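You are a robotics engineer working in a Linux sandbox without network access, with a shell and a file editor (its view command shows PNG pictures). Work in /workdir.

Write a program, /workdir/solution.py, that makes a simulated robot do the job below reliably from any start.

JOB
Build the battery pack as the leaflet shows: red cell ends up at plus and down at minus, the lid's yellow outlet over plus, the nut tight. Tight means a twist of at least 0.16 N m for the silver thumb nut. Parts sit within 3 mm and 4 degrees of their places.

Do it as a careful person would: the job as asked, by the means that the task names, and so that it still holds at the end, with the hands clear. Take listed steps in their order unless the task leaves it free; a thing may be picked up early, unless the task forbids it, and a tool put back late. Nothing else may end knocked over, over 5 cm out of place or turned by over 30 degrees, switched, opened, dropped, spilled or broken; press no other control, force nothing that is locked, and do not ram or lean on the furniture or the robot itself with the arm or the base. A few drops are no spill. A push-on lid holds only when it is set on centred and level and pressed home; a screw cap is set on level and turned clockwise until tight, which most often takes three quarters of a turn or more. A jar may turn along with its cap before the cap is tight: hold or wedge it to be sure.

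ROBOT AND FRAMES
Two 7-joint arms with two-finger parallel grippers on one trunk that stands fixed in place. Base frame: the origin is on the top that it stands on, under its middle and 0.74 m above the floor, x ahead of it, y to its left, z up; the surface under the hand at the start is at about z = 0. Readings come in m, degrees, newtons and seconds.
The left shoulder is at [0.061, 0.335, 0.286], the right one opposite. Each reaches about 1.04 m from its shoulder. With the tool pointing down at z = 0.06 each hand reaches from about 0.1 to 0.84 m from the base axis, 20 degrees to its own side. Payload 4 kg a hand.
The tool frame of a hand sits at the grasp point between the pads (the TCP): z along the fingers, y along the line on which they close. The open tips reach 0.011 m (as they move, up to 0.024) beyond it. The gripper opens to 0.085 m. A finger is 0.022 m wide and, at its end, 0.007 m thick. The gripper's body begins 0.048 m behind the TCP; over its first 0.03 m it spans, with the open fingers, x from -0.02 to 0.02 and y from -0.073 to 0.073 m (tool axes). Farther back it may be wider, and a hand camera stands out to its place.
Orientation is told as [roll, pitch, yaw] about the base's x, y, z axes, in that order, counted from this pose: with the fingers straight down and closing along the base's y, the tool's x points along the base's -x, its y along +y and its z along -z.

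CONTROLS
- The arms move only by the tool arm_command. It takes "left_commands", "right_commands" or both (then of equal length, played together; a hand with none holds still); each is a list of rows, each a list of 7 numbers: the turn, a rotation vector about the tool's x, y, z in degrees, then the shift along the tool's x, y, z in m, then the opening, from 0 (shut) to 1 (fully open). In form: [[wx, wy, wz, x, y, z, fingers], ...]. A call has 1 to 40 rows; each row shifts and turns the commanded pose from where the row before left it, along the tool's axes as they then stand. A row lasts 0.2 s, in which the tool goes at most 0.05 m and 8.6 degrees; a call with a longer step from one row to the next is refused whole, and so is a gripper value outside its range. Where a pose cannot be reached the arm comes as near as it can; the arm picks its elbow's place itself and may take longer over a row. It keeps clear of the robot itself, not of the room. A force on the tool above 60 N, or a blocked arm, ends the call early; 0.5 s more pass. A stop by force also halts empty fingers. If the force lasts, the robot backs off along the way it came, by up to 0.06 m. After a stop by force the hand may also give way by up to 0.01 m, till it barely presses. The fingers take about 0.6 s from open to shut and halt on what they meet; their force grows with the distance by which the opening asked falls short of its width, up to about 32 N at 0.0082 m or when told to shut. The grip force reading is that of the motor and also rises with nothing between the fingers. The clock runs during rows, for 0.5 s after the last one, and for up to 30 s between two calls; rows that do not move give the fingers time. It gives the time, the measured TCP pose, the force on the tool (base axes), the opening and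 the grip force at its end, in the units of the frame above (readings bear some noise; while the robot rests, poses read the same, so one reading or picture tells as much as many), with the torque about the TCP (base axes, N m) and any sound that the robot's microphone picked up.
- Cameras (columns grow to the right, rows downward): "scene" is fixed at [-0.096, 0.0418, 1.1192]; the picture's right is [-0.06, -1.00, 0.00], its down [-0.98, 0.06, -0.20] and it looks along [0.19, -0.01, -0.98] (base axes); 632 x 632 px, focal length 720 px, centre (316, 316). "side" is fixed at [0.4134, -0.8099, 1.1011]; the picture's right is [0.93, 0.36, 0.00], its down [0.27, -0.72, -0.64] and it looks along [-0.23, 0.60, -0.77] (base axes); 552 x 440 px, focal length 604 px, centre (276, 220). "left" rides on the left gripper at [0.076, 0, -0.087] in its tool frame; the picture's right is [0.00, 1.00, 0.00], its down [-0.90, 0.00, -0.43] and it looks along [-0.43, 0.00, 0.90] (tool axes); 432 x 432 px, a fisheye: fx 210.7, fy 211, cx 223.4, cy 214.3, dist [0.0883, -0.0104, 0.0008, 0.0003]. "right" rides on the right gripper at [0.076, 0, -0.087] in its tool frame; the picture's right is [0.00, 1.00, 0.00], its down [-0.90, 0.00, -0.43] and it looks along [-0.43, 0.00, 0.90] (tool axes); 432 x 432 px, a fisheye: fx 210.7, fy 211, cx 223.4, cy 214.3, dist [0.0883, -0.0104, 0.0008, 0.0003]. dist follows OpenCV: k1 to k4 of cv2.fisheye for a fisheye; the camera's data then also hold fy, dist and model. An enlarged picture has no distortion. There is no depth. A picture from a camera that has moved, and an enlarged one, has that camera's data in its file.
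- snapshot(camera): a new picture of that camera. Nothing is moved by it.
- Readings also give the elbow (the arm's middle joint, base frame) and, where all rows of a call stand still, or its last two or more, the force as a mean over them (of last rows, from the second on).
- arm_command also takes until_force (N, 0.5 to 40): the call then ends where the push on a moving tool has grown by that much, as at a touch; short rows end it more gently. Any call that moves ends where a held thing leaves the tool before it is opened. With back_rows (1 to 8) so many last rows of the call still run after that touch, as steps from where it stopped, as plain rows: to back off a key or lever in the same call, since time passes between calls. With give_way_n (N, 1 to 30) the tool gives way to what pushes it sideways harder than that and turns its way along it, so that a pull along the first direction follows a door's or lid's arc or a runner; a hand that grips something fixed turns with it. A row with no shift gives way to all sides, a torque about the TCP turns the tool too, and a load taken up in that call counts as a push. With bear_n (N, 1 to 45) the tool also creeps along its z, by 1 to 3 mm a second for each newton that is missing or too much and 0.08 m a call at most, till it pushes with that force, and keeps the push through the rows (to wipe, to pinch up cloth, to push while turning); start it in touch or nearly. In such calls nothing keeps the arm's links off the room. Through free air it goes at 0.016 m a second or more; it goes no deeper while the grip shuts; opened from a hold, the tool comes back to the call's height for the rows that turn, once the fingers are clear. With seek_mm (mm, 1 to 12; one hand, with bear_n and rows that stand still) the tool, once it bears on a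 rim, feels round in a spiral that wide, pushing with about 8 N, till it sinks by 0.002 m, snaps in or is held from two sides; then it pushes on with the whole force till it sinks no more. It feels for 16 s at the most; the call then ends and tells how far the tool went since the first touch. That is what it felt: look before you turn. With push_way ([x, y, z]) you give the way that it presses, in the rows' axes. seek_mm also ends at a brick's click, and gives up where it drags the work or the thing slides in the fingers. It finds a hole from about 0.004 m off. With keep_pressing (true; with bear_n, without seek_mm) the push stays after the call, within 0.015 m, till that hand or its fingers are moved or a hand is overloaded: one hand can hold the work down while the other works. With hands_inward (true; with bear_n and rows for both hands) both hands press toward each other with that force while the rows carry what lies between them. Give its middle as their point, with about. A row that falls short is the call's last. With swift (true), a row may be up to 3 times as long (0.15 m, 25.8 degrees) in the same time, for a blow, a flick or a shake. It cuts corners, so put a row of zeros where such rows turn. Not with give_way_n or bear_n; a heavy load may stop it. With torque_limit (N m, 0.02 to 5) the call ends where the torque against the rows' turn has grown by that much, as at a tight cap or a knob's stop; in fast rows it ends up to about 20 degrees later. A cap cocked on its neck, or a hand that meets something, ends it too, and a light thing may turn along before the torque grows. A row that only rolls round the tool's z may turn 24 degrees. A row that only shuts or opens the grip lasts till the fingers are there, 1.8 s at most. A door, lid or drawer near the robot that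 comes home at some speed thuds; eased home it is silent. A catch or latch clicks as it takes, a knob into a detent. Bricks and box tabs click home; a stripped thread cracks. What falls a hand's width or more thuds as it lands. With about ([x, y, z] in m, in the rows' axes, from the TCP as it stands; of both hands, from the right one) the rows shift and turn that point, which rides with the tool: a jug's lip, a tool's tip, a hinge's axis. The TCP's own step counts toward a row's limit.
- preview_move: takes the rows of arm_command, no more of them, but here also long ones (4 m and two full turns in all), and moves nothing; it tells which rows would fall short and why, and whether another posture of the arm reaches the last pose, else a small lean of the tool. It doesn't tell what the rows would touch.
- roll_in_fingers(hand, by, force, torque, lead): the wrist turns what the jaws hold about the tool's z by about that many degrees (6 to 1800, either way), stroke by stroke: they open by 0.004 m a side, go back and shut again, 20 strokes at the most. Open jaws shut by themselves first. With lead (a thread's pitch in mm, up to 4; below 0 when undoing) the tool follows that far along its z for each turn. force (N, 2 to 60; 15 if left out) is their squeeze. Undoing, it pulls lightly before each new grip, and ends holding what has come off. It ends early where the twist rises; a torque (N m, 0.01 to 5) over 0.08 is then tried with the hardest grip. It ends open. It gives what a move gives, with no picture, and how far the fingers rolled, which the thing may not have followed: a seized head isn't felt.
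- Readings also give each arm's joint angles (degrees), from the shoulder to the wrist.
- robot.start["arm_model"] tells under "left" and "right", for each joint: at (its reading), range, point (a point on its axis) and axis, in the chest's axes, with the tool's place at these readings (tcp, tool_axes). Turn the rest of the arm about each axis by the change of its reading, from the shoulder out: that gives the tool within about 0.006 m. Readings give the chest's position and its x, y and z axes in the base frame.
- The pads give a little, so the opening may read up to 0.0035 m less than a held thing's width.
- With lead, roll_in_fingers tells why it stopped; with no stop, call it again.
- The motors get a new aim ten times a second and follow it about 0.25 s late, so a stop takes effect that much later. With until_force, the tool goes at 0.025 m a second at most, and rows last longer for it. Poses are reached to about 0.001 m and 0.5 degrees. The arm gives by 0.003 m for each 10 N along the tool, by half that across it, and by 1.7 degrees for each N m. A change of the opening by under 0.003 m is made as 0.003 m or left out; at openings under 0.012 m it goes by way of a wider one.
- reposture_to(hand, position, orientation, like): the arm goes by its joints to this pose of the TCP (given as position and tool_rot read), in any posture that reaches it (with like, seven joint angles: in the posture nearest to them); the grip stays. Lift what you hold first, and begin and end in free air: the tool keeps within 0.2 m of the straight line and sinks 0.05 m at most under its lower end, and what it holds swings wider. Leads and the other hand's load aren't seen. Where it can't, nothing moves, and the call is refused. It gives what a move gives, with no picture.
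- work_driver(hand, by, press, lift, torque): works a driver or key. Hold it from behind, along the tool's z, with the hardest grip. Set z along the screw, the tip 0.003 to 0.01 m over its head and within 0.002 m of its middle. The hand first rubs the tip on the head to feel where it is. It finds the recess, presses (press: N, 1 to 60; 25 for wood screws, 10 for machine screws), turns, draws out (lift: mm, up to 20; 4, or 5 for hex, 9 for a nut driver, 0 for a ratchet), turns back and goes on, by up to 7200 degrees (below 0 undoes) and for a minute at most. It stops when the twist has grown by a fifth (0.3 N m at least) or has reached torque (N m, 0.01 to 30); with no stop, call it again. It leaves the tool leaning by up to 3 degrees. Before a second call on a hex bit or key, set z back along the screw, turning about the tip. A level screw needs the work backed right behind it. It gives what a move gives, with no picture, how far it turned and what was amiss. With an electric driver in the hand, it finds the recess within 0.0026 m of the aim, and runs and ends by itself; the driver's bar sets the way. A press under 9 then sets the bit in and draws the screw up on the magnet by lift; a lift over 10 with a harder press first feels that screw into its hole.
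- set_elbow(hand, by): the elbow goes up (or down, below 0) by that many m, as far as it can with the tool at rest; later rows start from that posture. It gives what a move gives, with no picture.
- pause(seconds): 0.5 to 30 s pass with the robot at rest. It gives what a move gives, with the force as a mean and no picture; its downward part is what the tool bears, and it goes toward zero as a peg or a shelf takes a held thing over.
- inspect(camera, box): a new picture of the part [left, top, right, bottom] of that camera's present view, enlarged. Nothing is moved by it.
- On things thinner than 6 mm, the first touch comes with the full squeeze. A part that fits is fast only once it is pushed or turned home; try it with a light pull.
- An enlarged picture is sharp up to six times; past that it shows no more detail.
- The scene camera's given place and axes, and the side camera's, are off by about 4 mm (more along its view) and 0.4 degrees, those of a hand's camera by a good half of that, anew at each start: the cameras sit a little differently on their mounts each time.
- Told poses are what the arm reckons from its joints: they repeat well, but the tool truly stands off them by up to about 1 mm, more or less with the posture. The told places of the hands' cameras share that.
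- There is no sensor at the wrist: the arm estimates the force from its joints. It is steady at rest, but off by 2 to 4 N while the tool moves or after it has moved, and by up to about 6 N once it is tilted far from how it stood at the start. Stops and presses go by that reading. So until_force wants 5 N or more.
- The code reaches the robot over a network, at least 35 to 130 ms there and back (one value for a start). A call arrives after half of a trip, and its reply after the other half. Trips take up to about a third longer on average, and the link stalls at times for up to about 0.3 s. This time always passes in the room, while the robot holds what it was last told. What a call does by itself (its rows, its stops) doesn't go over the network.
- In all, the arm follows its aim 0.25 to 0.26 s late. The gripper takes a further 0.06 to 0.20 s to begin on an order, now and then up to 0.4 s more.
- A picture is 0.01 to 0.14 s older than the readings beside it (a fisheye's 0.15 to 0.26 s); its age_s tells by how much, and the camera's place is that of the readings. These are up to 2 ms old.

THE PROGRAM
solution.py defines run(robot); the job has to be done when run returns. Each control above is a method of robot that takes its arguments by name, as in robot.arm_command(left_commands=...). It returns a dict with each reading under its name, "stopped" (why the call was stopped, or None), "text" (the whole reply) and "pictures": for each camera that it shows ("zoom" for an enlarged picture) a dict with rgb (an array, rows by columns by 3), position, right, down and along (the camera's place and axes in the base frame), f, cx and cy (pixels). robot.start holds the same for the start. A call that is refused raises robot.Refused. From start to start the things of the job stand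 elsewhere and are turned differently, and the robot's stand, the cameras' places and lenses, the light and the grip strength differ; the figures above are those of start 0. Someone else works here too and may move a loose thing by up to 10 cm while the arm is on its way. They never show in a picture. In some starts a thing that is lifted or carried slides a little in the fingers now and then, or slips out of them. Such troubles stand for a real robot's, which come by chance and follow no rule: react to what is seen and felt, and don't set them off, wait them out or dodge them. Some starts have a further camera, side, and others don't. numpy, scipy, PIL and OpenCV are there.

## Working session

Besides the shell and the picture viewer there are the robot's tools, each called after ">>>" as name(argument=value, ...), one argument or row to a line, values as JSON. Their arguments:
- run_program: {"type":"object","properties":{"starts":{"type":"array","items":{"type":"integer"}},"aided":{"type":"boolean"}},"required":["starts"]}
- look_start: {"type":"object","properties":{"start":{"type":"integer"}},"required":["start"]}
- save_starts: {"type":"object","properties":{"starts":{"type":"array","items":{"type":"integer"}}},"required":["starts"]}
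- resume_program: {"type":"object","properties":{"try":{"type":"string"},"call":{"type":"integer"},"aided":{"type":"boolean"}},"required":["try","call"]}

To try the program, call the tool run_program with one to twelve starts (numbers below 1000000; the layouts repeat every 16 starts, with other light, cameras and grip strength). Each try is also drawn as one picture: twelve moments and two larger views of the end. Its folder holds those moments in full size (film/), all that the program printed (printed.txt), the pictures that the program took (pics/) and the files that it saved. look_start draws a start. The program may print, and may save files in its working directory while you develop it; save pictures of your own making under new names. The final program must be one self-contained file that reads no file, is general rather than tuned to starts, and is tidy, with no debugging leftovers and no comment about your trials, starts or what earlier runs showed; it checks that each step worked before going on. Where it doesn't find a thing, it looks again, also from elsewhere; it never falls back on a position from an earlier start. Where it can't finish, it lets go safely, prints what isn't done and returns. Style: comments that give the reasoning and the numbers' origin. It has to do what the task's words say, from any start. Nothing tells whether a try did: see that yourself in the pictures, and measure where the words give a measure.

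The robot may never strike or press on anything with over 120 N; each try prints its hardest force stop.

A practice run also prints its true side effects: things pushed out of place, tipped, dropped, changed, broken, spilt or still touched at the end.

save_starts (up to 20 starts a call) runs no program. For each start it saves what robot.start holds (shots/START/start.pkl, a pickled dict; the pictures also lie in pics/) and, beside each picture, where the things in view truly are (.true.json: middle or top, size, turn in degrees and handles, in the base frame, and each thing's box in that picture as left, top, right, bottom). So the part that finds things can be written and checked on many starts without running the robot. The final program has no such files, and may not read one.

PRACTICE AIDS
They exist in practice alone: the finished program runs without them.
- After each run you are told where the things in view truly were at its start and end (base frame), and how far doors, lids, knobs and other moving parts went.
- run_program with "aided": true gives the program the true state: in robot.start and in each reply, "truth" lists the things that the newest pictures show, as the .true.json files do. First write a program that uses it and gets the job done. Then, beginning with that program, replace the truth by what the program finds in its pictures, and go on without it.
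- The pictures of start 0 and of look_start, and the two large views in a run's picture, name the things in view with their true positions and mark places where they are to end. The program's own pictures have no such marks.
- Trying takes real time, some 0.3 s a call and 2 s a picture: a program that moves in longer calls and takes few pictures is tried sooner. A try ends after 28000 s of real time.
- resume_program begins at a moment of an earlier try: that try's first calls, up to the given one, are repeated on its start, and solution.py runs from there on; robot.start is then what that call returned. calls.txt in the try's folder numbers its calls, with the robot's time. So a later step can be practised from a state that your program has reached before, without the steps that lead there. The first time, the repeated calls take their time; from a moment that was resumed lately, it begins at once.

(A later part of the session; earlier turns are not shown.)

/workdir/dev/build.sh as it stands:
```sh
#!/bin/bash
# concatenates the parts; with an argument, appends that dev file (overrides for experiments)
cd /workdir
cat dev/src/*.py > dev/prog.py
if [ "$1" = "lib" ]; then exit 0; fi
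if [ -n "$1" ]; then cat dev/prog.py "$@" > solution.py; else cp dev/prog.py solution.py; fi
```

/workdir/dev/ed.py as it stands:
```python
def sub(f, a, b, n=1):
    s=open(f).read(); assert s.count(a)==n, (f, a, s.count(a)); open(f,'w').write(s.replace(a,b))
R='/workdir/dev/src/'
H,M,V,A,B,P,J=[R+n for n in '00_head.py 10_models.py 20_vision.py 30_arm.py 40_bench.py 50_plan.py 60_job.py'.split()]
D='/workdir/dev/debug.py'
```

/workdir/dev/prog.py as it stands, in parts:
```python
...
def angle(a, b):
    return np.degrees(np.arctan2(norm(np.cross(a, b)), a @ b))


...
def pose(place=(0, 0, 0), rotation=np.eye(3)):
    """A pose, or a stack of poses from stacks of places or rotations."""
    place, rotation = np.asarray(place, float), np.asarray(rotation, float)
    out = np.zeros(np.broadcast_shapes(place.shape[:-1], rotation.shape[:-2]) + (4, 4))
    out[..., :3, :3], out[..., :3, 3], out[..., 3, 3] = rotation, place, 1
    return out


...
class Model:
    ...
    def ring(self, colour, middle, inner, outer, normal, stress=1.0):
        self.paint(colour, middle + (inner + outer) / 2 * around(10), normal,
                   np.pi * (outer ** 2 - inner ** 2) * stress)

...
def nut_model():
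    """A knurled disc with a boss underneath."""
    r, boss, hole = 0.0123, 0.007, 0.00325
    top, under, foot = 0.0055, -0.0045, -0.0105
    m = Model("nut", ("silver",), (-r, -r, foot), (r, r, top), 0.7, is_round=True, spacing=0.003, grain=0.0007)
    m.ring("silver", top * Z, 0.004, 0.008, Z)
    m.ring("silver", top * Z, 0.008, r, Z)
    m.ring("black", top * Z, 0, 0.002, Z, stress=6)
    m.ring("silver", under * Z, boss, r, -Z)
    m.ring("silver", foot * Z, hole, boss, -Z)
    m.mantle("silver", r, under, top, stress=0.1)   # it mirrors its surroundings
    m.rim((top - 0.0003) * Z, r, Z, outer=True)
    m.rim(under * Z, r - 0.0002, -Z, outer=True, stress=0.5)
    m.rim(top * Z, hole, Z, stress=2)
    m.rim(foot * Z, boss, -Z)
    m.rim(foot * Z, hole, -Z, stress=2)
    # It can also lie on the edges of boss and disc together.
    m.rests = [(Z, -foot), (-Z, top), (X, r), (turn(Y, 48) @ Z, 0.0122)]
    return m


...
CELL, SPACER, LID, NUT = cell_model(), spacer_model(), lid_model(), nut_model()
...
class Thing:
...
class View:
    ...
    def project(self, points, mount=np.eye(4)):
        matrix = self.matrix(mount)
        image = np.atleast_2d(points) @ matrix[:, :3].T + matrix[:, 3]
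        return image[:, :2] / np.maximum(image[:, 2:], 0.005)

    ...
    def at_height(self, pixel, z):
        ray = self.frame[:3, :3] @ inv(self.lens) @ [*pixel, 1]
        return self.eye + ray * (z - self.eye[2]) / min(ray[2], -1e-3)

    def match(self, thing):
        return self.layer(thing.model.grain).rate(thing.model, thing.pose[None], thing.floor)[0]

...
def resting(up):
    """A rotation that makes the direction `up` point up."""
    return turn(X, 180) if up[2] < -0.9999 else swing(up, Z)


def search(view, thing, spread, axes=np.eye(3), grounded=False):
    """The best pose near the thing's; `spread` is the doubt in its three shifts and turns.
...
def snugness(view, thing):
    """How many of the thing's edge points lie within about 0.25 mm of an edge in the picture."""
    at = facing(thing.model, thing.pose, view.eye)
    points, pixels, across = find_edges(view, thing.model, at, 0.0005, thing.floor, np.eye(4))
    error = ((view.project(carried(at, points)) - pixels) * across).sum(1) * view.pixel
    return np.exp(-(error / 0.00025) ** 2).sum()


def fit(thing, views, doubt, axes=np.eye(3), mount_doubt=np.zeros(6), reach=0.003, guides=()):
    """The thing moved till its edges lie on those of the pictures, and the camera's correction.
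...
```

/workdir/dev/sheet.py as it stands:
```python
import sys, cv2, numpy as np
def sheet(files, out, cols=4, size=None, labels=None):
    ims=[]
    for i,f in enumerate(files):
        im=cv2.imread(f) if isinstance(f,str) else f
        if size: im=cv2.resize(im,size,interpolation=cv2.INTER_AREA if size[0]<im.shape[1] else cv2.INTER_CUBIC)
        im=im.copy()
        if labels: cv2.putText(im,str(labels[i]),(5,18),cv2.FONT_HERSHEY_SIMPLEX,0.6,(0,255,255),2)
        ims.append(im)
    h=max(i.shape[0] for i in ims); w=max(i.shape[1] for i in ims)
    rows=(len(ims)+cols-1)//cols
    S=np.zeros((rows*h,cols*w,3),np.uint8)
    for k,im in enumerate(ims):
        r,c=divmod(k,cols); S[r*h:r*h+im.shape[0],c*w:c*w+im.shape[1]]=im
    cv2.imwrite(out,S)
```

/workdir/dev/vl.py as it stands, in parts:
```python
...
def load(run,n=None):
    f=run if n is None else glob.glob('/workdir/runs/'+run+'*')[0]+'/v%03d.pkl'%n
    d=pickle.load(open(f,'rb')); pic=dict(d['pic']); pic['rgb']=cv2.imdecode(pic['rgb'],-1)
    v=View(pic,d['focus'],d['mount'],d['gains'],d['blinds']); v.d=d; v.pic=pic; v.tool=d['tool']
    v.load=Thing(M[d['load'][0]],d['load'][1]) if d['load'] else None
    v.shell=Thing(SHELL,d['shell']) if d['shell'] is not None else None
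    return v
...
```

View /workdir/view/a.png

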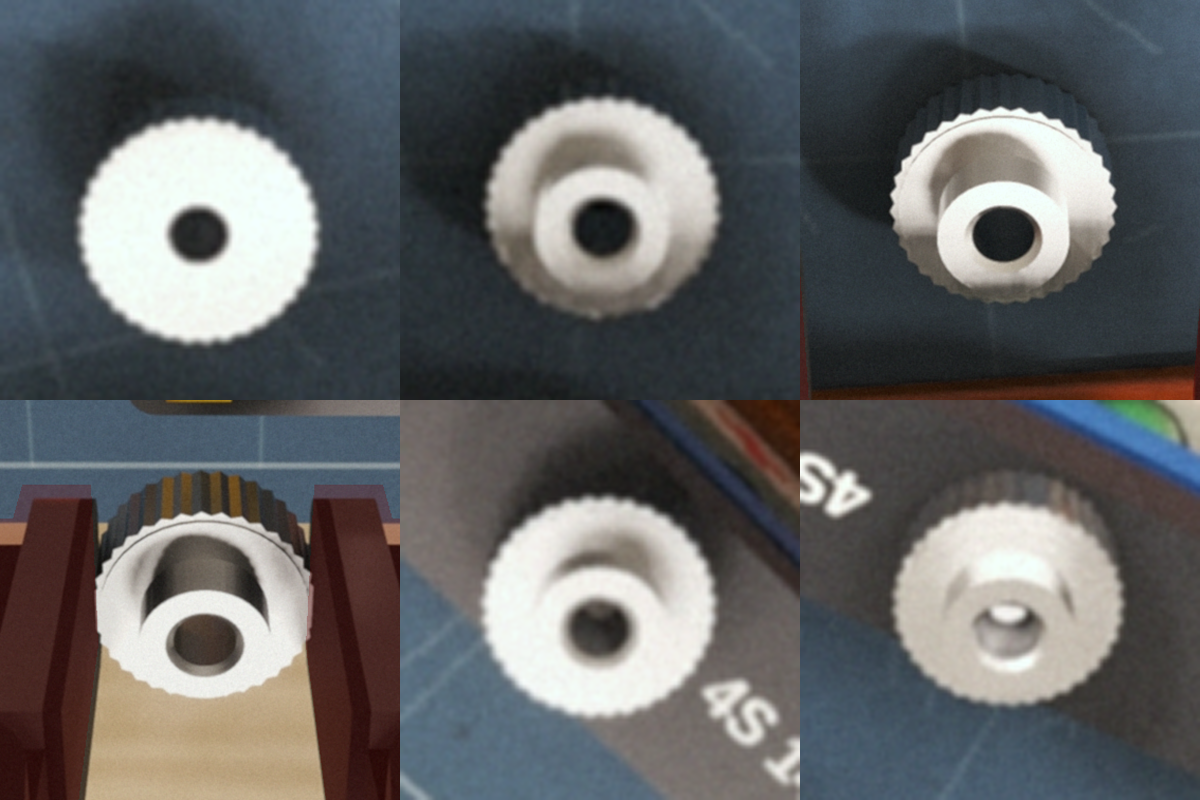

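```bash
cd /workdir && grep -H "refined v[0-9]* nut" runs/*/log.txt | sed -E 's/runs\/([^/]*)\/log.txt:\[[^]]*\] +refined//' | awk '{print}' | cut -c1-150 | head -70; grep -c "refined v[0-9]* nut" runs/*/log.txt | grep -v ":0"
```

```text
 v123 nut m0.93 [113.    5.   10.5] up[0. 0. 1.] b-4.3 | true [0.111, 0.006, 0.008] tilt 0 yaw 87.0
 v126 nut m0.92 [ 161.2 -101.    10.5] up[0. 0. 1.] b-99.9 | true [0.159, -0.101, 0.008] tilt 0 yaw 1.0
 v35 nut m0.95 [ 274.9 -568.7   10.5] up[0. 0. 1.] b-13.2 | true [0.275, -0.569, 0.008] tilt 0 yaw -132.0
 v52 nut m0.72 [104.4  27.3  10.5] up[0. 0. 1.] b27.9 | true [0.104, 0.027, 0.008] tilt 0 yaw -7.0
 v57 nut m0.76 [220.8 189.6  12.2] up[ 0.74 -0.07  0.67] b-118.4 | true [0.219, 0.188, 0.01] tilt 45 yaw -53.0
 v60 nut m0.90 [149.4 130.1  10.6] up[0. 0. 1.] b53.2 | true [0.149, 0.13, 0.008] tilt 0 yaw -22.0
 v41 nut m0.89 [ 170.2 -343.4   10.5] up[0. 0. 1.] b36.1 | true [0.17, -0.343, 0.008] tilt 0 yaw 147.0
 v44 nut m0.96 [ 309.1 -710.3   10.5] up[0. 0. 1.] b-74.4 | true [0.309, -0.71, 0.008] tilt 0 yaw -174.0
 v48 nut m0.94 [ 274.7 -608.8   10.5] up[0. 0. 1.] b-43.9 | true [0.274, -0.608, 0.008] tilt 0 yaw -126.0
 v43 nut m0.94 [210.7  48.9  10.5] up[0. 0. 1.] b-134.2 | true [0.21, 0.049, 0.008] tilt 0 yaw -42.0
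 v45 nut m0.91 [113.4   4.6  10.5] up[0. 0. 1.] b-4.6 | true [0.111, 0.006, 0.008] tilt 0 yaw 87.0
 v48 nut m0.91 [161.1 -99.5  10.5] up[0. 0. 1.] b-47.0 | true [0.159, -0.099, 0.008] tilt 0 yaw 1.0
 v42 nut m0.90 [  53.2 -498.3   10.5] up[0. 0. 1.] b-97.7 | true [0.054, -0.499, 0.008] tilt 0 yaw 166.0
 v45 nut m0.94 [ 138.7 -781.4   10.6] up[0. 0. 1.] b-74.7 | true [0.139, -0.781, 0.008] tilt 0 yaw 173.0
 v35 nut m0.90 [ 248.4 -337.2   10.5] up[0. 0. 1.] b-0.6 | true [0.249, -0.337, 0.008] tilt 0 yaw 29.0
 v38 nut m0.95 [ 278.1 -730.1   10.6] up[0. 0. 1.] b-89.3 | true [0.278, -0.73, 0.008] tilt 0 yaw -31.0
 v43 nut m0.93 [ 45.  177.7  10.6] up[0. 0. 1.] b159.7 | true [0.045, 0.177, 0.008] tilt 0 yaw -47.0
 v46 nut m0.91 [ 45.  177.4  10.5] up[0. 0. 1.] b-124.6 | true [0.045, 0.177, 0.008] tilt 0 yaw -47.0
 v49 nut m0.91 [ 45.1 177.3  10.5] up[0. 0. 1.] b-109.3 | true [0.045, 0.177, 0.008] tilt 0 yaw -47.0
 v52 nut m0.90 [ 45.3 177.6  10.6] up[0. 0. 1.] b-108.7 | true [0.045, 0.177, 0.008] tilt 0 yaw -47.0
 v55 nut m0.92 [ 45.2 177.6  10.6] up[0. 0. 1.] b-63.5 | true [0.045, 0.177, 0.008] tilt 0 yaw -47.0
 v58 nut m0.90 [ 45.1 177.3  10.5] up[0. 0. 1.] b-108.2 | true [0.045, 0.177, 0.008] tilt 0 yaw -47.0
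 v61 nut m0.92 [ 45.2 177.6  10.6] up[0. 0. 1.] b-48.0 | true [0.045, 0.177, 0.008] tilt 0 yaw -47.0
 v64 nut m0.90 [ 45.4 177.6  10.6] up[0. 0. 1.] b-123.3 | true [0.045, 0.177, 0.008] tilt 0 yaw -47.0
 v67 nut m0.90 [ 45.2 177.4  10.6] up[0. 0. 1.] b-123.6 | true [0.045, 0.177, 0.008] tilt 0 yaw -47.0
 v70 nut m0.91 [ 45.  177.4  10.5] up[0. 0. 1.] b-123.7 | true [0.045, 0.177, 0.008] tilt 0 yaw -47.0
 v39 nut m0.85 [212.4  50.9  10.5] up[0. 0. 1.] b-31.9 | true [0.211, 0.05, 0.008] tilt 0 yaw 2.0
 v53 nut m0.87 [144.5 165.1  10.6] up[0. 0. 1.] b76.4 | true [0.145, 0.164, 0.008] tilt 0 yaw -12.0
 v43 nut m0.88 [138.1  -7.2  10.5] up[0. 0. 1.] b2.8 | true [0.139, -0.008, 0.008] tilt 0 yaw -57.0
 v12 nut m0.88 [116.5  96.1  10.5] up[0. 0. 1.] b71.7 | true [0.116, 0.095, 0.008] tilt 0 yaw -50.0
 v56 nut m0.92 [ 45.  177.5  10.6] up[0. 0. 1.] b159.0 | true [0.045, 0.177, 0.008] tilt 0 yaw -47.0
 v62 nut m0.90 [ 222.4 -385.8   10.5] up[0. 0. 1.] b7.0 | true [0.224, -0.386, 0.008] tilt 0 yaw -4.0
 v65 nut m0.94 [ 270.8 -733.    10.6] up[0. 0. 1.] b-32.9 | true [0.271, -0.734, 0.008] tilt 0 yaw -15.0
 v71 nut m0.85 [ 341.5 -763.1   12.2] up[ 0.66 -0.35  0.67] b-0.2 | true [0.344, -0.765, 0.01] tilt 45 yaw 173.0
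 v77 nut m0.86 [ 341.7 -763.    12.2] up[ 0.65 -0.35  0.67] b0.2 | true [0.344, -0.765, 0.01] tilt 45 yaw 173.0
 v83 nut m0.88 [ 341.6 -763.    12.2] up[ 0.65 -0.35  0.67] b-0.5 | true [0.344, -0.765, 0.01] tilt 45 yaw 173.0
 v86 nut m0.94 [ 267.5 -748.4   10.5] up[0. 0. 1.] b-87.6 | true [0.268, -0.749, 0.008] tilt 0 yaw 131.0
 v92 nut m0.94 [ 310.  -728.2   10.5] up[0. 0. 1.] b-1.6 | true [0.31, -0.729, 0.008] tilt 0 yaw 45.0
 v52 nut m0.95 [ 274.7 -568.1   10.5] up[0. 0. 1.] b-20.0 | true [0.275, -0.569, 0.008] tilt 0 yaw -132.0
 v56 nut m0.89 [ 258.1 -599.1   10.5] up[0. 0. 1.] b-4.5 | true [0.256, -0.599, 0.008] tilt 180 yaw 27.0
 v62 nut m0.78 [ 200.3 -577.9   96.5] up[0. 0. 1.] b44.7 | true [0.199, -0.58, 0.094] tilt 180 yaw -120.0
 v66 nut m0.76 [ 200.5 -578.    96.4] up[0. 0. 1.] b50.0 | true [0.199, -0.58, 0.094] tilt 180 yaw -120.0
 v70 nut m0.77 [ 198.9 -579.8   96.5] up[0. 0. 1.] b46.8 | true [0.199, -0.58, 0.094] tilt 180 yaw -120.0
 v76 nut m0.76 [ 198.7 -579.7   96.5] up[0. 0. 1.] b46.6 | true [0.199, -0.58, 0.094] tilt 180 yaw 163.0
 v82 nut m0.78 [ 200.  -578.    96.4] up[0. 0. 1.] b47.7 | true [0.199, -0.58, 0.094] tilt 180 yaw -78.0
 v86 nut m0.77 [ 200.1 -578.1   96.4] up[0. 0. 1.] b46.2 | true [0.199, -0.58, 0.094] tilt 180 yaw -78.0
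 v90 nut m0.77 [ 198.4 -579.8   96.5] up[0. 0. 1.] b46.1 | true [0.199, -0.58, 0.094] tilt 180 yaw -78.0
 v96 nut m0.76 [ 200.2 -577.9   96.4] up[0. 0. 1.] b45.6 | true [0.199, -0.58, 0.094] tilt 180 yaw 51.0
 v102 nut m0.76 [ 198.8 -579.9   96.5] up[0. 0. 1.] b44.9 | true [0.199, -0.58, 0.094] tilt 180 yaw 164.0
 v108 nut m0.75 [ 199.4 -579.8   96.5] up[0. 0. 1.] b46.4 | true [0.199, -0.58, 0.094] tilt 180 yaw -64.0
 v114 nut m0.75 [ 198.6 -579.4   96.5] up[0. 0. 1.] b45.1 | true [0.199, -0.58, 0.094] tilt 180 yaw -130.0
 v120 nut m0.80 [ 199.7 -578.2   96.4] up[0. 0. 1.] b50.6 | true [0.198, -0.58, 0.094] tilt 180 yaw -16.0
 v124 nut m0.77 [ 198.4 -579.8   96.5] up[0. 0. 1.] b46.4 | true [0.198, -0.58, 0.094] tilt 180 yaw -16.0
 v130 nut m0.76 [ 200.1 -577.6   96.5] up[0. 0. 1.] b44.1 | true [0.199, -0.58, 0.094] tilt 180 yaw 114.0
 v102 nut m0.91 [  53.4 -498.6   10.5] up[0. 0. 1.] b-91.2 | true [0.054, -0.499, 0.008] tilt 0 yaw 166.0
 v105 nut m0.95 [ 319.8 -724.    10.6] up[0. 0. 1.] b-78.9 | true [0.32, -0.724, 0.008] tilt 0 yaw -165.0
 v109 nut m0.92 [ 264.5 -651.1   10.5] up[0. 0. 1.] b51.7 | true [0.264, -0.653, 0.008] tilt 180 yaw 127.0
 v121 nut m0.75 [ 198.6 -579.8   96.5] up[0. 0. 1.] b46.9 | true [0.199, -0.58, 0.094] tilt 180 yaw 13.0
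 v127 nut m0.75 [ 198.2 -579.9   96.5] up[0. 0. 1.] b47.8 | true [0.198, -0.58, 0.094] tilt 180 yaw -37.0
 v146 nut m0.95 [116.5  96.1  10.5] up[0. 0. 1.] b90.1 | true [0.116, 0.095, 0.008] tilt 0 yaw -50.0
 v166 nut m0.96 [67.3 46.6 10.5] up[0. 0. 1.] b136.6 | true [0.068, 0.048, 0.008] tilt 0 yaw 47.0
 v173 nut m0.92 [68.5 48.  10.5] up[0. 0. 1.] b67.5 | true [0.068, 0.048, 0.008] tilt 0 yaw 47.0
 v176 nut m0.92 [369.2 -69.9  10.5] up[0. 0. 1.] b155.7 | true [0.369, -0.07, 0.008] tilt 0 yaw 114.0
runs/017_start11/log.txt:2
runs/017_start14/log.txt:1
runs/017_start4/log.txt:3
runs/017_start9/log.txt:3
runs/020_start1/log.txt:1
runs/020_start11/log.txt:2
runs/020_start3/log.txt:2
runs/020_start8/log.txt:2
runs/024_start16/log.txt:10
runs/024_start23/log.txt:1
runs/024_start28/log.txt:1
runs/024_start31/log.txt:1
runs/025_start26/log.txt:1
runs/026_start16/log.txt:1
runs/026_start22/log.txt:7
runs/026_start30/log.txt:16
runs/026_start35/log.txt:5
runs/026_start42/log.txt:4
```

```bash
cd /workdir && python3 - <<'E'
import sys; sys.path.insert(0,'dev')
from ed import *
sub(M,'''    m.ring("silver", foot * Z, hole, boss, -Z)
''','''    m.ring("silver", foot * Z, hole, boss, -Z)
    m.ring("black", foot * Z, 0, 0.002, -Z, stress=6)
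''')
E
dev/build.sh lib; cat > dev/n2.py <<'E'
from vl import *
import subprocess
L=subprocess.run("grep -H 'refined v[0-9]* nut' /workdir/runs/02*/log.txt",shell=True,capture_output=True,text=True).stdout.strip().split('\n')
seen={}
for l in L:
    run=l.split('/')[3]; n=int(re.search(r'refined v(\d+)',l).group(1))
    seen[run]=seen.get(run,0)+1
    if seen[run]>7: continue
    try: v=load(run,n)
    except Exception as e: print(run,n,e); continue
    t=[q for q in v.d['truth'] if 'thumb' in q['name']][0]
    top=0.086 if t['centre'][2]>.05 else 0
    px=v.project(np.array(t['centre']))[0]
    out=[]
    for up,h in NUT.rests:
        st=Thing(NUT,pose(v.at_height(px,h+top),resting(up)))
        tr=search(v,st,(.004,.004,0,0,0,180*(abs(up[2])!=1)))
        f=fit(tr,[v],(0.003,0.003,0.0002,0,0,5),reach=.002)[0]
        out.append('%.2f/%.2f s%4.1f'%(tr.match,v.match(f),snugness(v,f)))
    print(run,n,'tilt %3d'%t['tilt'],' | '.join(out))
E
cd dev && python3 n2.py
```

```text
020_start1 43 tilt   0 0.00/0.00 s 0.0 | 0.00/0.00 s 0.0 | 0.00/0.00 s 0.0 | 0.00/0.00 s 0.0
020_start11 45 tilt   0 0.91/0.89 s43.9 | 0.58/0.55 s10.1 | 0.47/0.45 s18.1 | 0.83/0.81 s21.6
020_start11 48 tilt   0 0.91/0.91 s43.8 | 0.61/0.53 s13.8 | 0.42/0.34 s15.3 | 0.85/0.85 s23.5
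020_start3 42 tilt   0 0.90/0.90 s36.9 | 0.55/0.40 s 7.7 | 0.44/0.39 s12.6 | 0.71/0.65 s13.8
020_start3 45 tilt   0 0.94/0.93 s25.2 | 0.58/0.56 s10.0 | 0.48/0.38 s 7.4 | 0.88/0.87 s21.8
020_start8 35 tilt   0 0.90/0.89 s30.1 | 0.44/0.42 s15.7 | 0.52/0.46 s13.3 | 0.79/0.61 s10.8
020_start8 38 tilt   0 0.95/0.94 s34.9 | 0.62/0.59 s12.7 | 0.47/0.41 s19.8 | 0.88/0.87 s22.3
024_start16 43 tilt   0 0.93/0.92 s34.2 | 0.62/0.60 s12.5 | 0.47/0.43 s 6.4 | 0.86/0.78 s23.7
024_start16 46 tilt   0 0.91/0.91 s35.7 | 0.57/0.55 s17.2 | 0.45/0.11 s 6.3 | 0.88/0.82 s26.5
024_start16 49 tilt   0 0.91/0.91 s37.1 | 0.59/0.54 s13.2 | 0.44/0.34 s19.2 | 0.86/0.82 s25.3
024_start16 52 tilt   0 0.90/0.90 s35.9 | 0.57/0.53 s12.7 | 0.45/0.13 s 7.6 | 0.86/0.79 s26.1
024_start16 55 tilt   0 0.92/0.90 s31.7 | 0.63/0.61 s13.6 | 0.47/0.36 s 8.7 | 0.84/0.81 s22.0
024_start16 58 tilt   0 0.90/0.90 s35.4 | 0.57/0.50 s12.8 | 0.45/0.36 s 5.5 | 0.85/0.77 s25.7
024_start16 61 tilt   0 0.92/0.91 s32.0 | 0.62/0.59 s12.7 | 0.46/0.29 s 6.4 | 0.84/0.83 s22.3
024_start23 39 tilt   0 0.85/0.84 s40.3 | 0.52/0.44 s14.9 | 0.47/0.44 s18.6 | 0.82/0.80 s23.7
024_start28 53 tilt   0 0.87/0.86 s39.8 | 0.54/0.51 s12.1 | 0.44/0.41 s18.5 | 0.82/0.81 s23.7
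024_start31 43 tilt   0 0.88/0.87 s42.3 | 0.57/0.50 s13.0 | 0.48/0.45 s19.0 | 0.83/0.81 s25.1
025_start26 12 tilt   0 0.88/0.87 s42.5 | 0.56/0.50 s11.2 | 0.36/0.30 s 7.3 | 0.83/0.81 s26.3
026_start16 56 tilt   0 0.92/0.91 s32.4 | 0.60/0.57 s10.7 | 0.47/0.12 s 6.2 | 0.85/0.79 s26.0
026_start22 62 tilt   0 0.90/0.89 s34.0 | 0.45/0.41 s 9.6 | 0.54/0.50 s11.7 | 0.86/0.79 s17.6
026_start22 65 tilt   0 0.94/0.94 s36.9 | 0.60/0.56 s14.6 | 0.45/0.43 s18.6 | 0.88/0.82 s25.2
026_start22 71 tilt  45 0.51/0.46 s12.0 | 0.41/0.38 s16.3 | 0.49/0.43 s24.5 | 0.85/0.84 s31.8
026_start22 77 tilt  45 0.50/0.49 s12.4 | 0.41/0.36 s16.9 | 0.56/0.40 s15.2 | 0.86/0.85 s31.8
026_start22 83 tilt  45 0.50/0.48 s12.9 | 0.42/0.38 s17.5 | 0.46/0.41 s25.6 | 0.88/0.86 s33.6
026_start22 86 tilt   0 0.94/0.93 s41.6 | 0.60/0.54 s11.5 | 0.46/0.41 s21.6 | 0.88/0.88 s22.1
026_start22 92 tilt   0 0.94/0.93 s39.2 | 0.58/0.53 s 8.6 | 0.48/0.46 s17.7 | 0.88/0.87 s23.4
026_start30 52 tilt   0 0.95/0.93 s19.7 | 0.62/0.46 s12.6 | 0.54/0.52 s 5.6 | 0.88/0.79 s21.4
026_start30 56 tilt 180 0.89/0.78 s25.6 | 0.87/0.81 s25.6 | 0.59/0.55 s16.1 | 0.77/0.56 s20.0
026_start30 62 tilt 180 0.78/0.66 s14.9 | 0.67/0.62 s22.1 | 0.46/0.43 s17.7 | 0.69/0.53 s16.1
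026_start30 66 tilt 180 0.76/0.57 s30.1 | 0.68/0.59 s22.5 | 0.46/0.44 s15.6 | 0.67/0.54 s17.2
026_start30 70 tilt 180 0.77/0.64 s15.9 | 0.66/0.58 s21.8 | 0.46/0.43 s17.5 | 0.69/0.55 s15.8
026_start30 76 tilt 180 0.76/0.66 s16.4 | 0.63/0.61 s20.3 | 0.47/0.46 s16.2 | 0.69/0.55 s16.3
026_start30 82 tilt 180 0.78/0.60 s29.6 | 0.66/0.58 s20.0 | 0.48/0.45 s20.7 | 0.68/0.59 s16.8
026_start35 102 tilt   0 0.91/0.90 s42.1 | 0.55/0.45 s16.2 | 0.49/0.46 s 7.5 | 0.73/0.62 s17.7
026_start35 105 tilt   0 0.95/0.93 s33.7 | 0.59/0.53 s13.5 | 0.48/0.37 s 5.5 | 0.87/0.81 s24.8
026_start35 109 tilt 180 0.92/0.74 s20.8 | 0.77/0.69 s24.5 | 0.55/0.54 s16.4 | 0.76/0.57 s13.4
026_start35 121 tilt 180 0.75/0.67 s17.5 | 0.63/0.60 s25.1 | 0.48/0.43 s18.0 | 0.67/0.54 s16.0
026_start35 127 tilt 180 0.75/0.68 s17.8 | 0.62/0.59 s25.5 | 0.47/0.46 s17.9 | 0.67/0.56 s16.8
026_start42 146 tilt   0 0.95/0.94 s46.4 | 0.59/0.55 s13.0 | 0.44/0.35 s16.4 | 0.88/0.86 s23.2
026_start42 166 tilt   0 0.96/0.95 s23.8 | 0.74/0.73 s13.4 | 0.53/0.20 s 6.8 | 0.69/0.56 s13.9
026_start42 173 tilt   0 0.93/0.91 s41.1 | 0.56/0.48 s15.9 | 0.53/0.47 s10.8 | 0.74/0.62 s12.1
026_start42 176 tilt   0 0.92/0.92 s45.4 | 0.59/0.54 s12.3 | 0.44/0.08 s 7.5 | 0.89/0.87 s22.5
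```

```bash
cd /workdir && cat > dev/n3.py <<'E'
from vl import *
import subprocess
L=subprocess.run("grep -H 'refined v[0-9]* nut' /workdir/runs/02*/log.txt",shell=True,capture_output=True,text=True).stdout.strip().split('\n')
seen={}
for l in L[1:]:
    run=l.split('/')[3]; n=int(re.search(r'refined v(\d+)',l).group(1))
    seen[run]=seen.get(run,0)+1
    if seen[run]>(3 if '24_start16' in run else 5): continue
    v=load(run+'/',n) if 0 else load('/workdir/runs/%s/v%03d.pkl'%(run,n))
    t=[q for q in v.d['truth'] if 'thumb' in q['name']][0]
    top=0.086 if t['centre'][2]>.05 else 0
    px=v.project(np.array(t['centre']))[0]
    res=[]
    for g in (.0007,.0004):
        out=[]
        for up,h in NUT.rests:
            NUT.grain=.0007
            st=Thing(NUT,pose(v.at_height(px,h+top),resting(up)))
            tr=search(v,st,(.004,.004,0,0,0,180*(abs(up[2])!=1)))
            NUT.grain=g
            tr=search(v,tr,(.001,.001,0,0,0,10*(abs(up[2])!=1)))
            out.append('%.2f'%(tr.match))
        res.append(' '.join(out))
    print(run,n,'tilt %3d'%t['tilt'],' | '.join(res), 'view %.0f'%angle(v.eye-t['centre'],Z))
E
cd dev && python3 n3.py
```

```text
020_start11 45 tilt   0 0.90 0.56 0.47 0.83 | 0.85 0.51 0.40 0.78 view 22
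020_start11 48 tilt   0 0.91 0.61 0.39 0.85 | 0.90 0.49 0.33 0.81 view 22
020_start3 42 tilt   0 0.90 0.55 0.42 0.70 | 0.87 0.49 0.36 0.60 view 34
020_start3 45 tilt   0 0.94 0.60 0.47 0.88 | 0.91 0.55 0.39 0.83 view 21
020_start8 35 tilt   0 0.90 0.44 0.53 0.79 | 0.86 0.36 0.46 0.66 view 35
020_start8 38 tilt   0 0.95 0.62 0.47 0.89 | 0.92 0.54 0.41 0.83 view 21
024_start16 43 tilt   0 0.93 0.61 0.47 0.86 | 0.91 0.55 0.42 0.80 view 20
024_start16 46 tilt   0 0.91 0.57 0.45 0.88 | 0.89 0.51 0.40 0.82 view 20
024_start16 49 tilt   0 0.91 0.57 0.39 0.86 | 0.90 0.52 0.36 0.81 view 20
024_start23 39 tilt   0 0.85 0.53 0.48 0.82 | 0.83 0.46 0.41 0.77 view 23
024_start28 53 tilt   0 0.87 0.54 0.44 0.82 | 0.85 0.49 0.36 0.77 view 22
024_start31 43 tilt   0 0.87 0.57 0.48 0.83 | 0.83 0.45 0.41 0.79 view 22
025_start26 12 tilt   0 0.88 0.56 0.33 0.83 | 0.84 0.48 0.28 0.78 view 23
026_start16 56 tilt   0 0.92 0.58 0.48 0.85 | 0.89 0.54 0.41 0.81 view 20
026_start22 62 tilt   0 0.90 0.43 0.54 0.87 | 0.85 0.34 0.51 0.78 view 31
026_start22 65 tilt   0 0.95 0.61 0.46 0.87 | 0.93 0.52 0.40 0.81 view 20
026_start22 71 tilt  45 0.46 0.42 0.46 0.85 | 0.45 0.35 0.41 0.83 view 22
026_start22 77 tilt  45 0.50 0.41 0.56 0.86 | 0.42 0.34 0.50 0.86 view 22
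026_start22 83 tilt  45 0.47 0.42 0.44 0.88 | 0.42 0.35 0.40 0.86 view 22
026_start30 52 tilt   0 0.95 0.62 0.55 0.88 | 0.91 0.50 0.52 0.82 view 20
026_start30 56 tilt 180 0.88 0.86 0.58 0.77 | 0.80 0.81 0.52 0.64 view 20
026_start30 62 tilt 180 0.78 0.66 0.46 0.69 | 0.64 0.62 0.38 0.54 view 20
026_start30 66 tilt 180 0.76 0.68 0.46 0.69 | 0.65 0.62 0.38 0.54 view 20
026_start30 70 tilt 180 0.77 0.66 0.46 0.70 | 0.64 0.59 0.38 0.50 view 20
026_start35 102 tilt   0 0.91 0.55 0.49 0.73 | 0.89 0.48 0.41 0.63 view 33
026_start35 105 tilt   0 0.95 0.59 0.37 0.87 | 0.88 0.54 0.34 0.80 view 20
026_start35 109 tilt 180 0.92 0.77 0.55 0.76 | 0.75 0.67 0.45 0.60 view 20
026_start35 121 tilt 180 0.75 0.62 0.49 0.68 | 0.56 0.62 0.38 0.52 view 21
026_start35 127 tilt 180 0.74 0.62 0.48 0.66 | 0.55 0.62 0.38 0.54 view 21
026_start42 146 tilt   0 0.95 0.59 0.46 0.88 | 0.87 0.49 0.39 0.80 view 22
026_start42 166 tilt   0 0.96 0.74 0.53 0.70 | 0.92 0.68 0.48 0.60 view 12
026_start42 173 tilt   0 0.93 0.54 0.50 0.75 | 0.88 0.49 0.42 0.62 view 33
026_start42 176 tilt   0 0.92 0.59 0.45 0.89 | 0.88 0.51 0.39 0.81 view 21
```

```bash
cd /workdir && grep -n -m1 "did not reach" runs/026_start25/log.txt; L=$(grep -n -m1 "did not reach" runs/026_start25/log.txt | cut -d: -f1); sed -n "$((L-14)),$((L+14))p" runs/026_start25/log.txt | cut -c1-260; python3 - <<'E'
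import pickle
s=pickle.load(open('/workdir/runs/026_start25/start0.pkl','rb'))
print(s['arm_model']['right']['range'])
E
```

```text
53:[276.4 c143 r136] SETBACK the right arm did not reach its goal
[209.0 c106 r112] PLAN right cell left=0 pick yaw -168 lean 12 tw -4 z 68.0 -> [ 249.9 -472.5   43. ] yaw 90 lean 11 tw -28
[225.2 c115 r116]  picked w 0.0211 N 22.7 q [ 16.5   4.8   0.  132.5  -1.6  54.6  -3.9]
[229.8 c118 r118]  held v26 cell m0.73 d[-0.   0.6 -0. ] turn[-0.2  0.3  0. ] [ 295.6 -453.5  142.7] | true [0.295, -0.453, 0.142] tilt 179 yaw -17.0
[232.8 c121 r120]   stop: row 11 (right hand): the force 's line, as far alo [0.2503, -0.4746, 0.0707] F [-1.2, -1.6, 1.3] T [0.23, -0.1, -0.19] w 0.0211
[237.8 c121 r120]  set_in True off [-0.1  0.1 -0.1]
[246.3 c127 r123]  seat v27 cell h=-1.0 m0.81 | true [0.25, -0.472, 0.043] tilt 180 yaw -17.0
[246.3 c127 r123] STEP filled [0, 2, 3] loose s0.97(268,-593,5) l0.65(360,-548,7) l0.44(279,-164,14) c0.67(111,-256,10) n0.85(172,-342,10)
[254.6 c130 r128]  note v28 c0.72(108,-256,10) n0.82(168,-340,10) complete
[254.6 c130 r129]  refined v28 cell m0.72 [ 108.7 -256.3   10.4] up[0.96 0.27 0.  ] b10.7 | true [0.11, -0.257, 0.011] tilt 90 yaw -169.0
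[254.6 c132 r130]   preview: right hand would fall short: row 1 (row 1: joint 4 at its end (1 is at the shoulder); short by 0.461 m and 129.0 degrees; another posture of the arm reaches the last pose
[254.6 c132 r130] PLAN right cell left=1 pick yaw -73 lean 47 tw 21 z 31.5 -> [ 349.7 -730.5   35. ] yaw 150 lean 45 tw 3
[270.1 c141 r135]   text: right hand out of reach, approached as far as the arm can: row 20 (row 20: joint 6 at its end (1 is at the shoulder); short by 0.019 m and 0.0 degrees)
[274.8 c142 r135]   text: right hand out of reach, approached as far as the arm can: row 1 (row 1: joint 6 at its end (1 is at the shoulder); short by 0.019 m and 0.0 degrees)
[275.6 c143 r136]   text: right hand out of reach, approached as far as the arm can: row 1 (row 1: joint 6 at its end (1 is at the shoulder); short by 0.019 m and 0.0 degrees)
[276.4 c143 r136] SETBACK the right arm did not reach its goal
[299.7 c150 r145]   text: right hand out of reach, approached as far as the arm can: row 14 (row 14: joint 6 at its end (1 is at the shoulder); short by 0.014 m and 0.0 degrees)
[303.3 c151 r145]   text: right hand out of reach, approached as far as the arm can: row 1 (row 1: joint 6 at its end (1 is at the shoulder); short by 0.015 m and 0.0 degrees)
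[304.2 c152 r145]   text: right hand out of reach, approached as far as the arm can: row 1 (row 1: joint 6 at its end (1 is at the shoulder); short by 0.015 m and 0.0 degrees)
[305.1 c152 r145] SETBACK the right arm did not reach its goal
[305.1 c152 r145] STEP filled [0, 2, 3] loose s0.97(268,-593,5) l0.65(360,-548,7) l0.44(279,-164,14) n0.82(168,-340,10)
[305.1 c153 r145]   text: right hand out of reach, approached as far as the arm can: row 1 (row 1: joint 6 at its end (1 is at the shoulder); short by 0.015 m and 0.0 degrees)
[305.9 c154 r146]   text: right hand out of reach, approached as far as the arm can: row 1 (row 1: joint 6 at its end (1 is at the shoulder); short by 0.015 m and 0.0 degrees)
[306.7 c155 r146]   text: right hand out of reach, approached as far as the arm can: row 1 (row 1: joint 6 at its end (1 is at the shoulder); short by 0.015 m and 0.0 degrees)
[307.5 c155 r146] SETBACK the right arm did not reach its goal
[307.5 c156 r146]   text: right hand out of reach, approached as far as the arm can: row 1 (row 1: joint 6 at its end (1 is at the shoulder); short by 0.015 m and 0.0 degrees)
[308.3 c157 r146]   text: right hand out of reach, approached as far as the arm can: row 1 (row 1: joint 6 at its end (1 is at the shoulder); short by 0.015 m and 0.0 degrees)
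[309.1 c158 r147]   text: right hand out of reach, approached as far as the arm can: row 1 (row 1: joint 6 at its end (1 is at the shoulder); short by 0.015 m and 0.0 degrees)
[309.9 c158 r147] SETBACK the right arm did not reach its goal
[309.9 c159 r147]   text: right hand out of reach, approached as far as the arm can: row 1 (row 1: joint 6 at its end (1 is at the shoulder); short by 0.015 m and 0.0 degrees)
[[-175.0, 175.0], [-126.0, 126.0], [-175.0, 175.0], [2.0, 145.0], [-175.0, 175.0], [-117.0, 117.0], [-175.0, 175.0]]
```

```bash
cd /workdir && for s in 16 22 35 42; do echo "== $s"; grep -n "SETBACK" runs/026_start$s/log.txt | cut -c1-120 | head -32; done
```

```text
== 16
14:[118.8 c53 r 61] SETBACK DROPPED cell
54:[302.9 c161 r156] SETBACK the left arm found no way to its goal
72:[412.6 c217 r204] SETBACK DROPPED spacer
90:[501.4 c270 r246] SETBACK DROPPED lid
108:[609.4 c322 r294] SETBACK DROPPED nut
124:[697.9 c360 r334] SETBACK no nut is where one seemed to be
150:[842.9 c423 r397] SETBACK no nut is where one seemed to be
213:[1192.2 c567 r544] SETBACK a nut is nowhere to be seen
276:[1554.7 c711 r689] SETBACK a nut is nowhere to be seen
339:[1909.2 c855 r824] SETBACK a nut is nowhere to be seen
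402:[2265.0 c999 r952] SETBACK a nut is nowhere to be seen
465:[2623.4 c1143 r1086] SETBACK a nut is nowhere to be seen
528:[2971.0 c1288 r1206] SETBACK a nut is nowhere to be seen
593:[3299.0 c1431 r1312] SETBACK a nut is nowhere to be seen
656:[3644.0 c1575 r1433] SETBACK a nut is nowhere to be seen
719:[3987.4 c1719 r1548] SETBACK a nut is nowhere to be seen
782:[4335.9 c1863 r1672] SETBACK a nut is nowhere to be seen
845:[4694.3 c2008 r1803] SETBACK a nut is nowhere to be seen
908:[5041.6 c2152 r1922] SETBACK a nut is nowhere to be seen
== 22
46:[237.6 c128 r124] SETBACK DROPPED cell
56:[292.5 c153 r147] SETBACK there is no place to put the cell
78:[415.5 c212 r198] SETBACK the cell slipped out of the fingers
95:[506.6 c267 r238] SETBACK DROPPED spacer
112:[591.9 c319 r276] SETBACK DROPPED lid
139:[729.0 c397 r342] SETBACK DROPPED nut
148:[776.3 c422 r360] SETBACK the nut is no longer where it was
157:[824.4 c449 r379] SETBACK the nut is no longer where it was
== 35
15:[ 81.2 c40 r 53] SETBACK the cell slipped out of the fingers
47:[217.3 c121 r126] SETBACK DROPPED cell
67:[308.4 c172 r169] SETBACK the cell slipped out of the fingers
86:[364.5 c204 r195] SETBACK the right arm found no way to its goal
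105:[436.8 c238 r225] SETBACK the right arm found no way to its goal
124:[507.3 c271 r253] SETBACK the right arm found no way to its goal
133:[574.0 c298 r279] SETBACK the cell slipped out of the fingers
153:[633.0 c330 r304] SETBACK the cell slipped out of the fingers
171:[701.9 c364 r336] SETBACK the cell slipped out of the fingers
190:[760.4 c397 r365] SETBACK the right arm found no way to its goal
202:[844.2 c430 r404] SETBACK the right arm found no way to its goal
221:[950.2 c485 r452] SETBACK the spacer slipped out of the fingers
239:[1042.3 c540 r490] SETBACK DROPPED lid
247:[1088.1 c559 r512] SETBACK no lid is where one seemed to be
277:[1234.2 c639 r585] SETBACK DROPPED nut
288:[1300.9 c675 r613] SETBACK the nut is not in its seat
296:[1345.3 c694 r630] SETBACK no nut is where one seemed to be
307:[1411.0 c729 r658] SETBACK the nut is not in its seat
319:[1476.1 c764 r685] SETBACK the nut is not in its seat
== 42
33:[205.9 c105 r100] SETBACK DROPPED cell
69:[415.5 c211 r192] SETBACK DROPPED spacer
82:[476.1 c246 r225] SETBACK the spacer is not in its seat
90:[523.8 c265 r249] SETBACK no spacer is where one seemed to be
133:[966.2 c409 r497] SETBACK a spacer is nowhere to be seen
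176:[1407.5 c553 r729] SETBACK a spacer is nowhere to be seen
184:[1457.5 c579 r748] SETBACK DROPPED lid
201:[1567.6 c635 r792] SETBACK DROPPED nut
209:[1607.2 c654 r807] SETBACK no nut is where one seemed to be
217:[1657.0 c674 r825] SETBACK no nut is where one seemed to be
250:[1718.1 c700 r849] SETBACK the nut is no longer where it was
```

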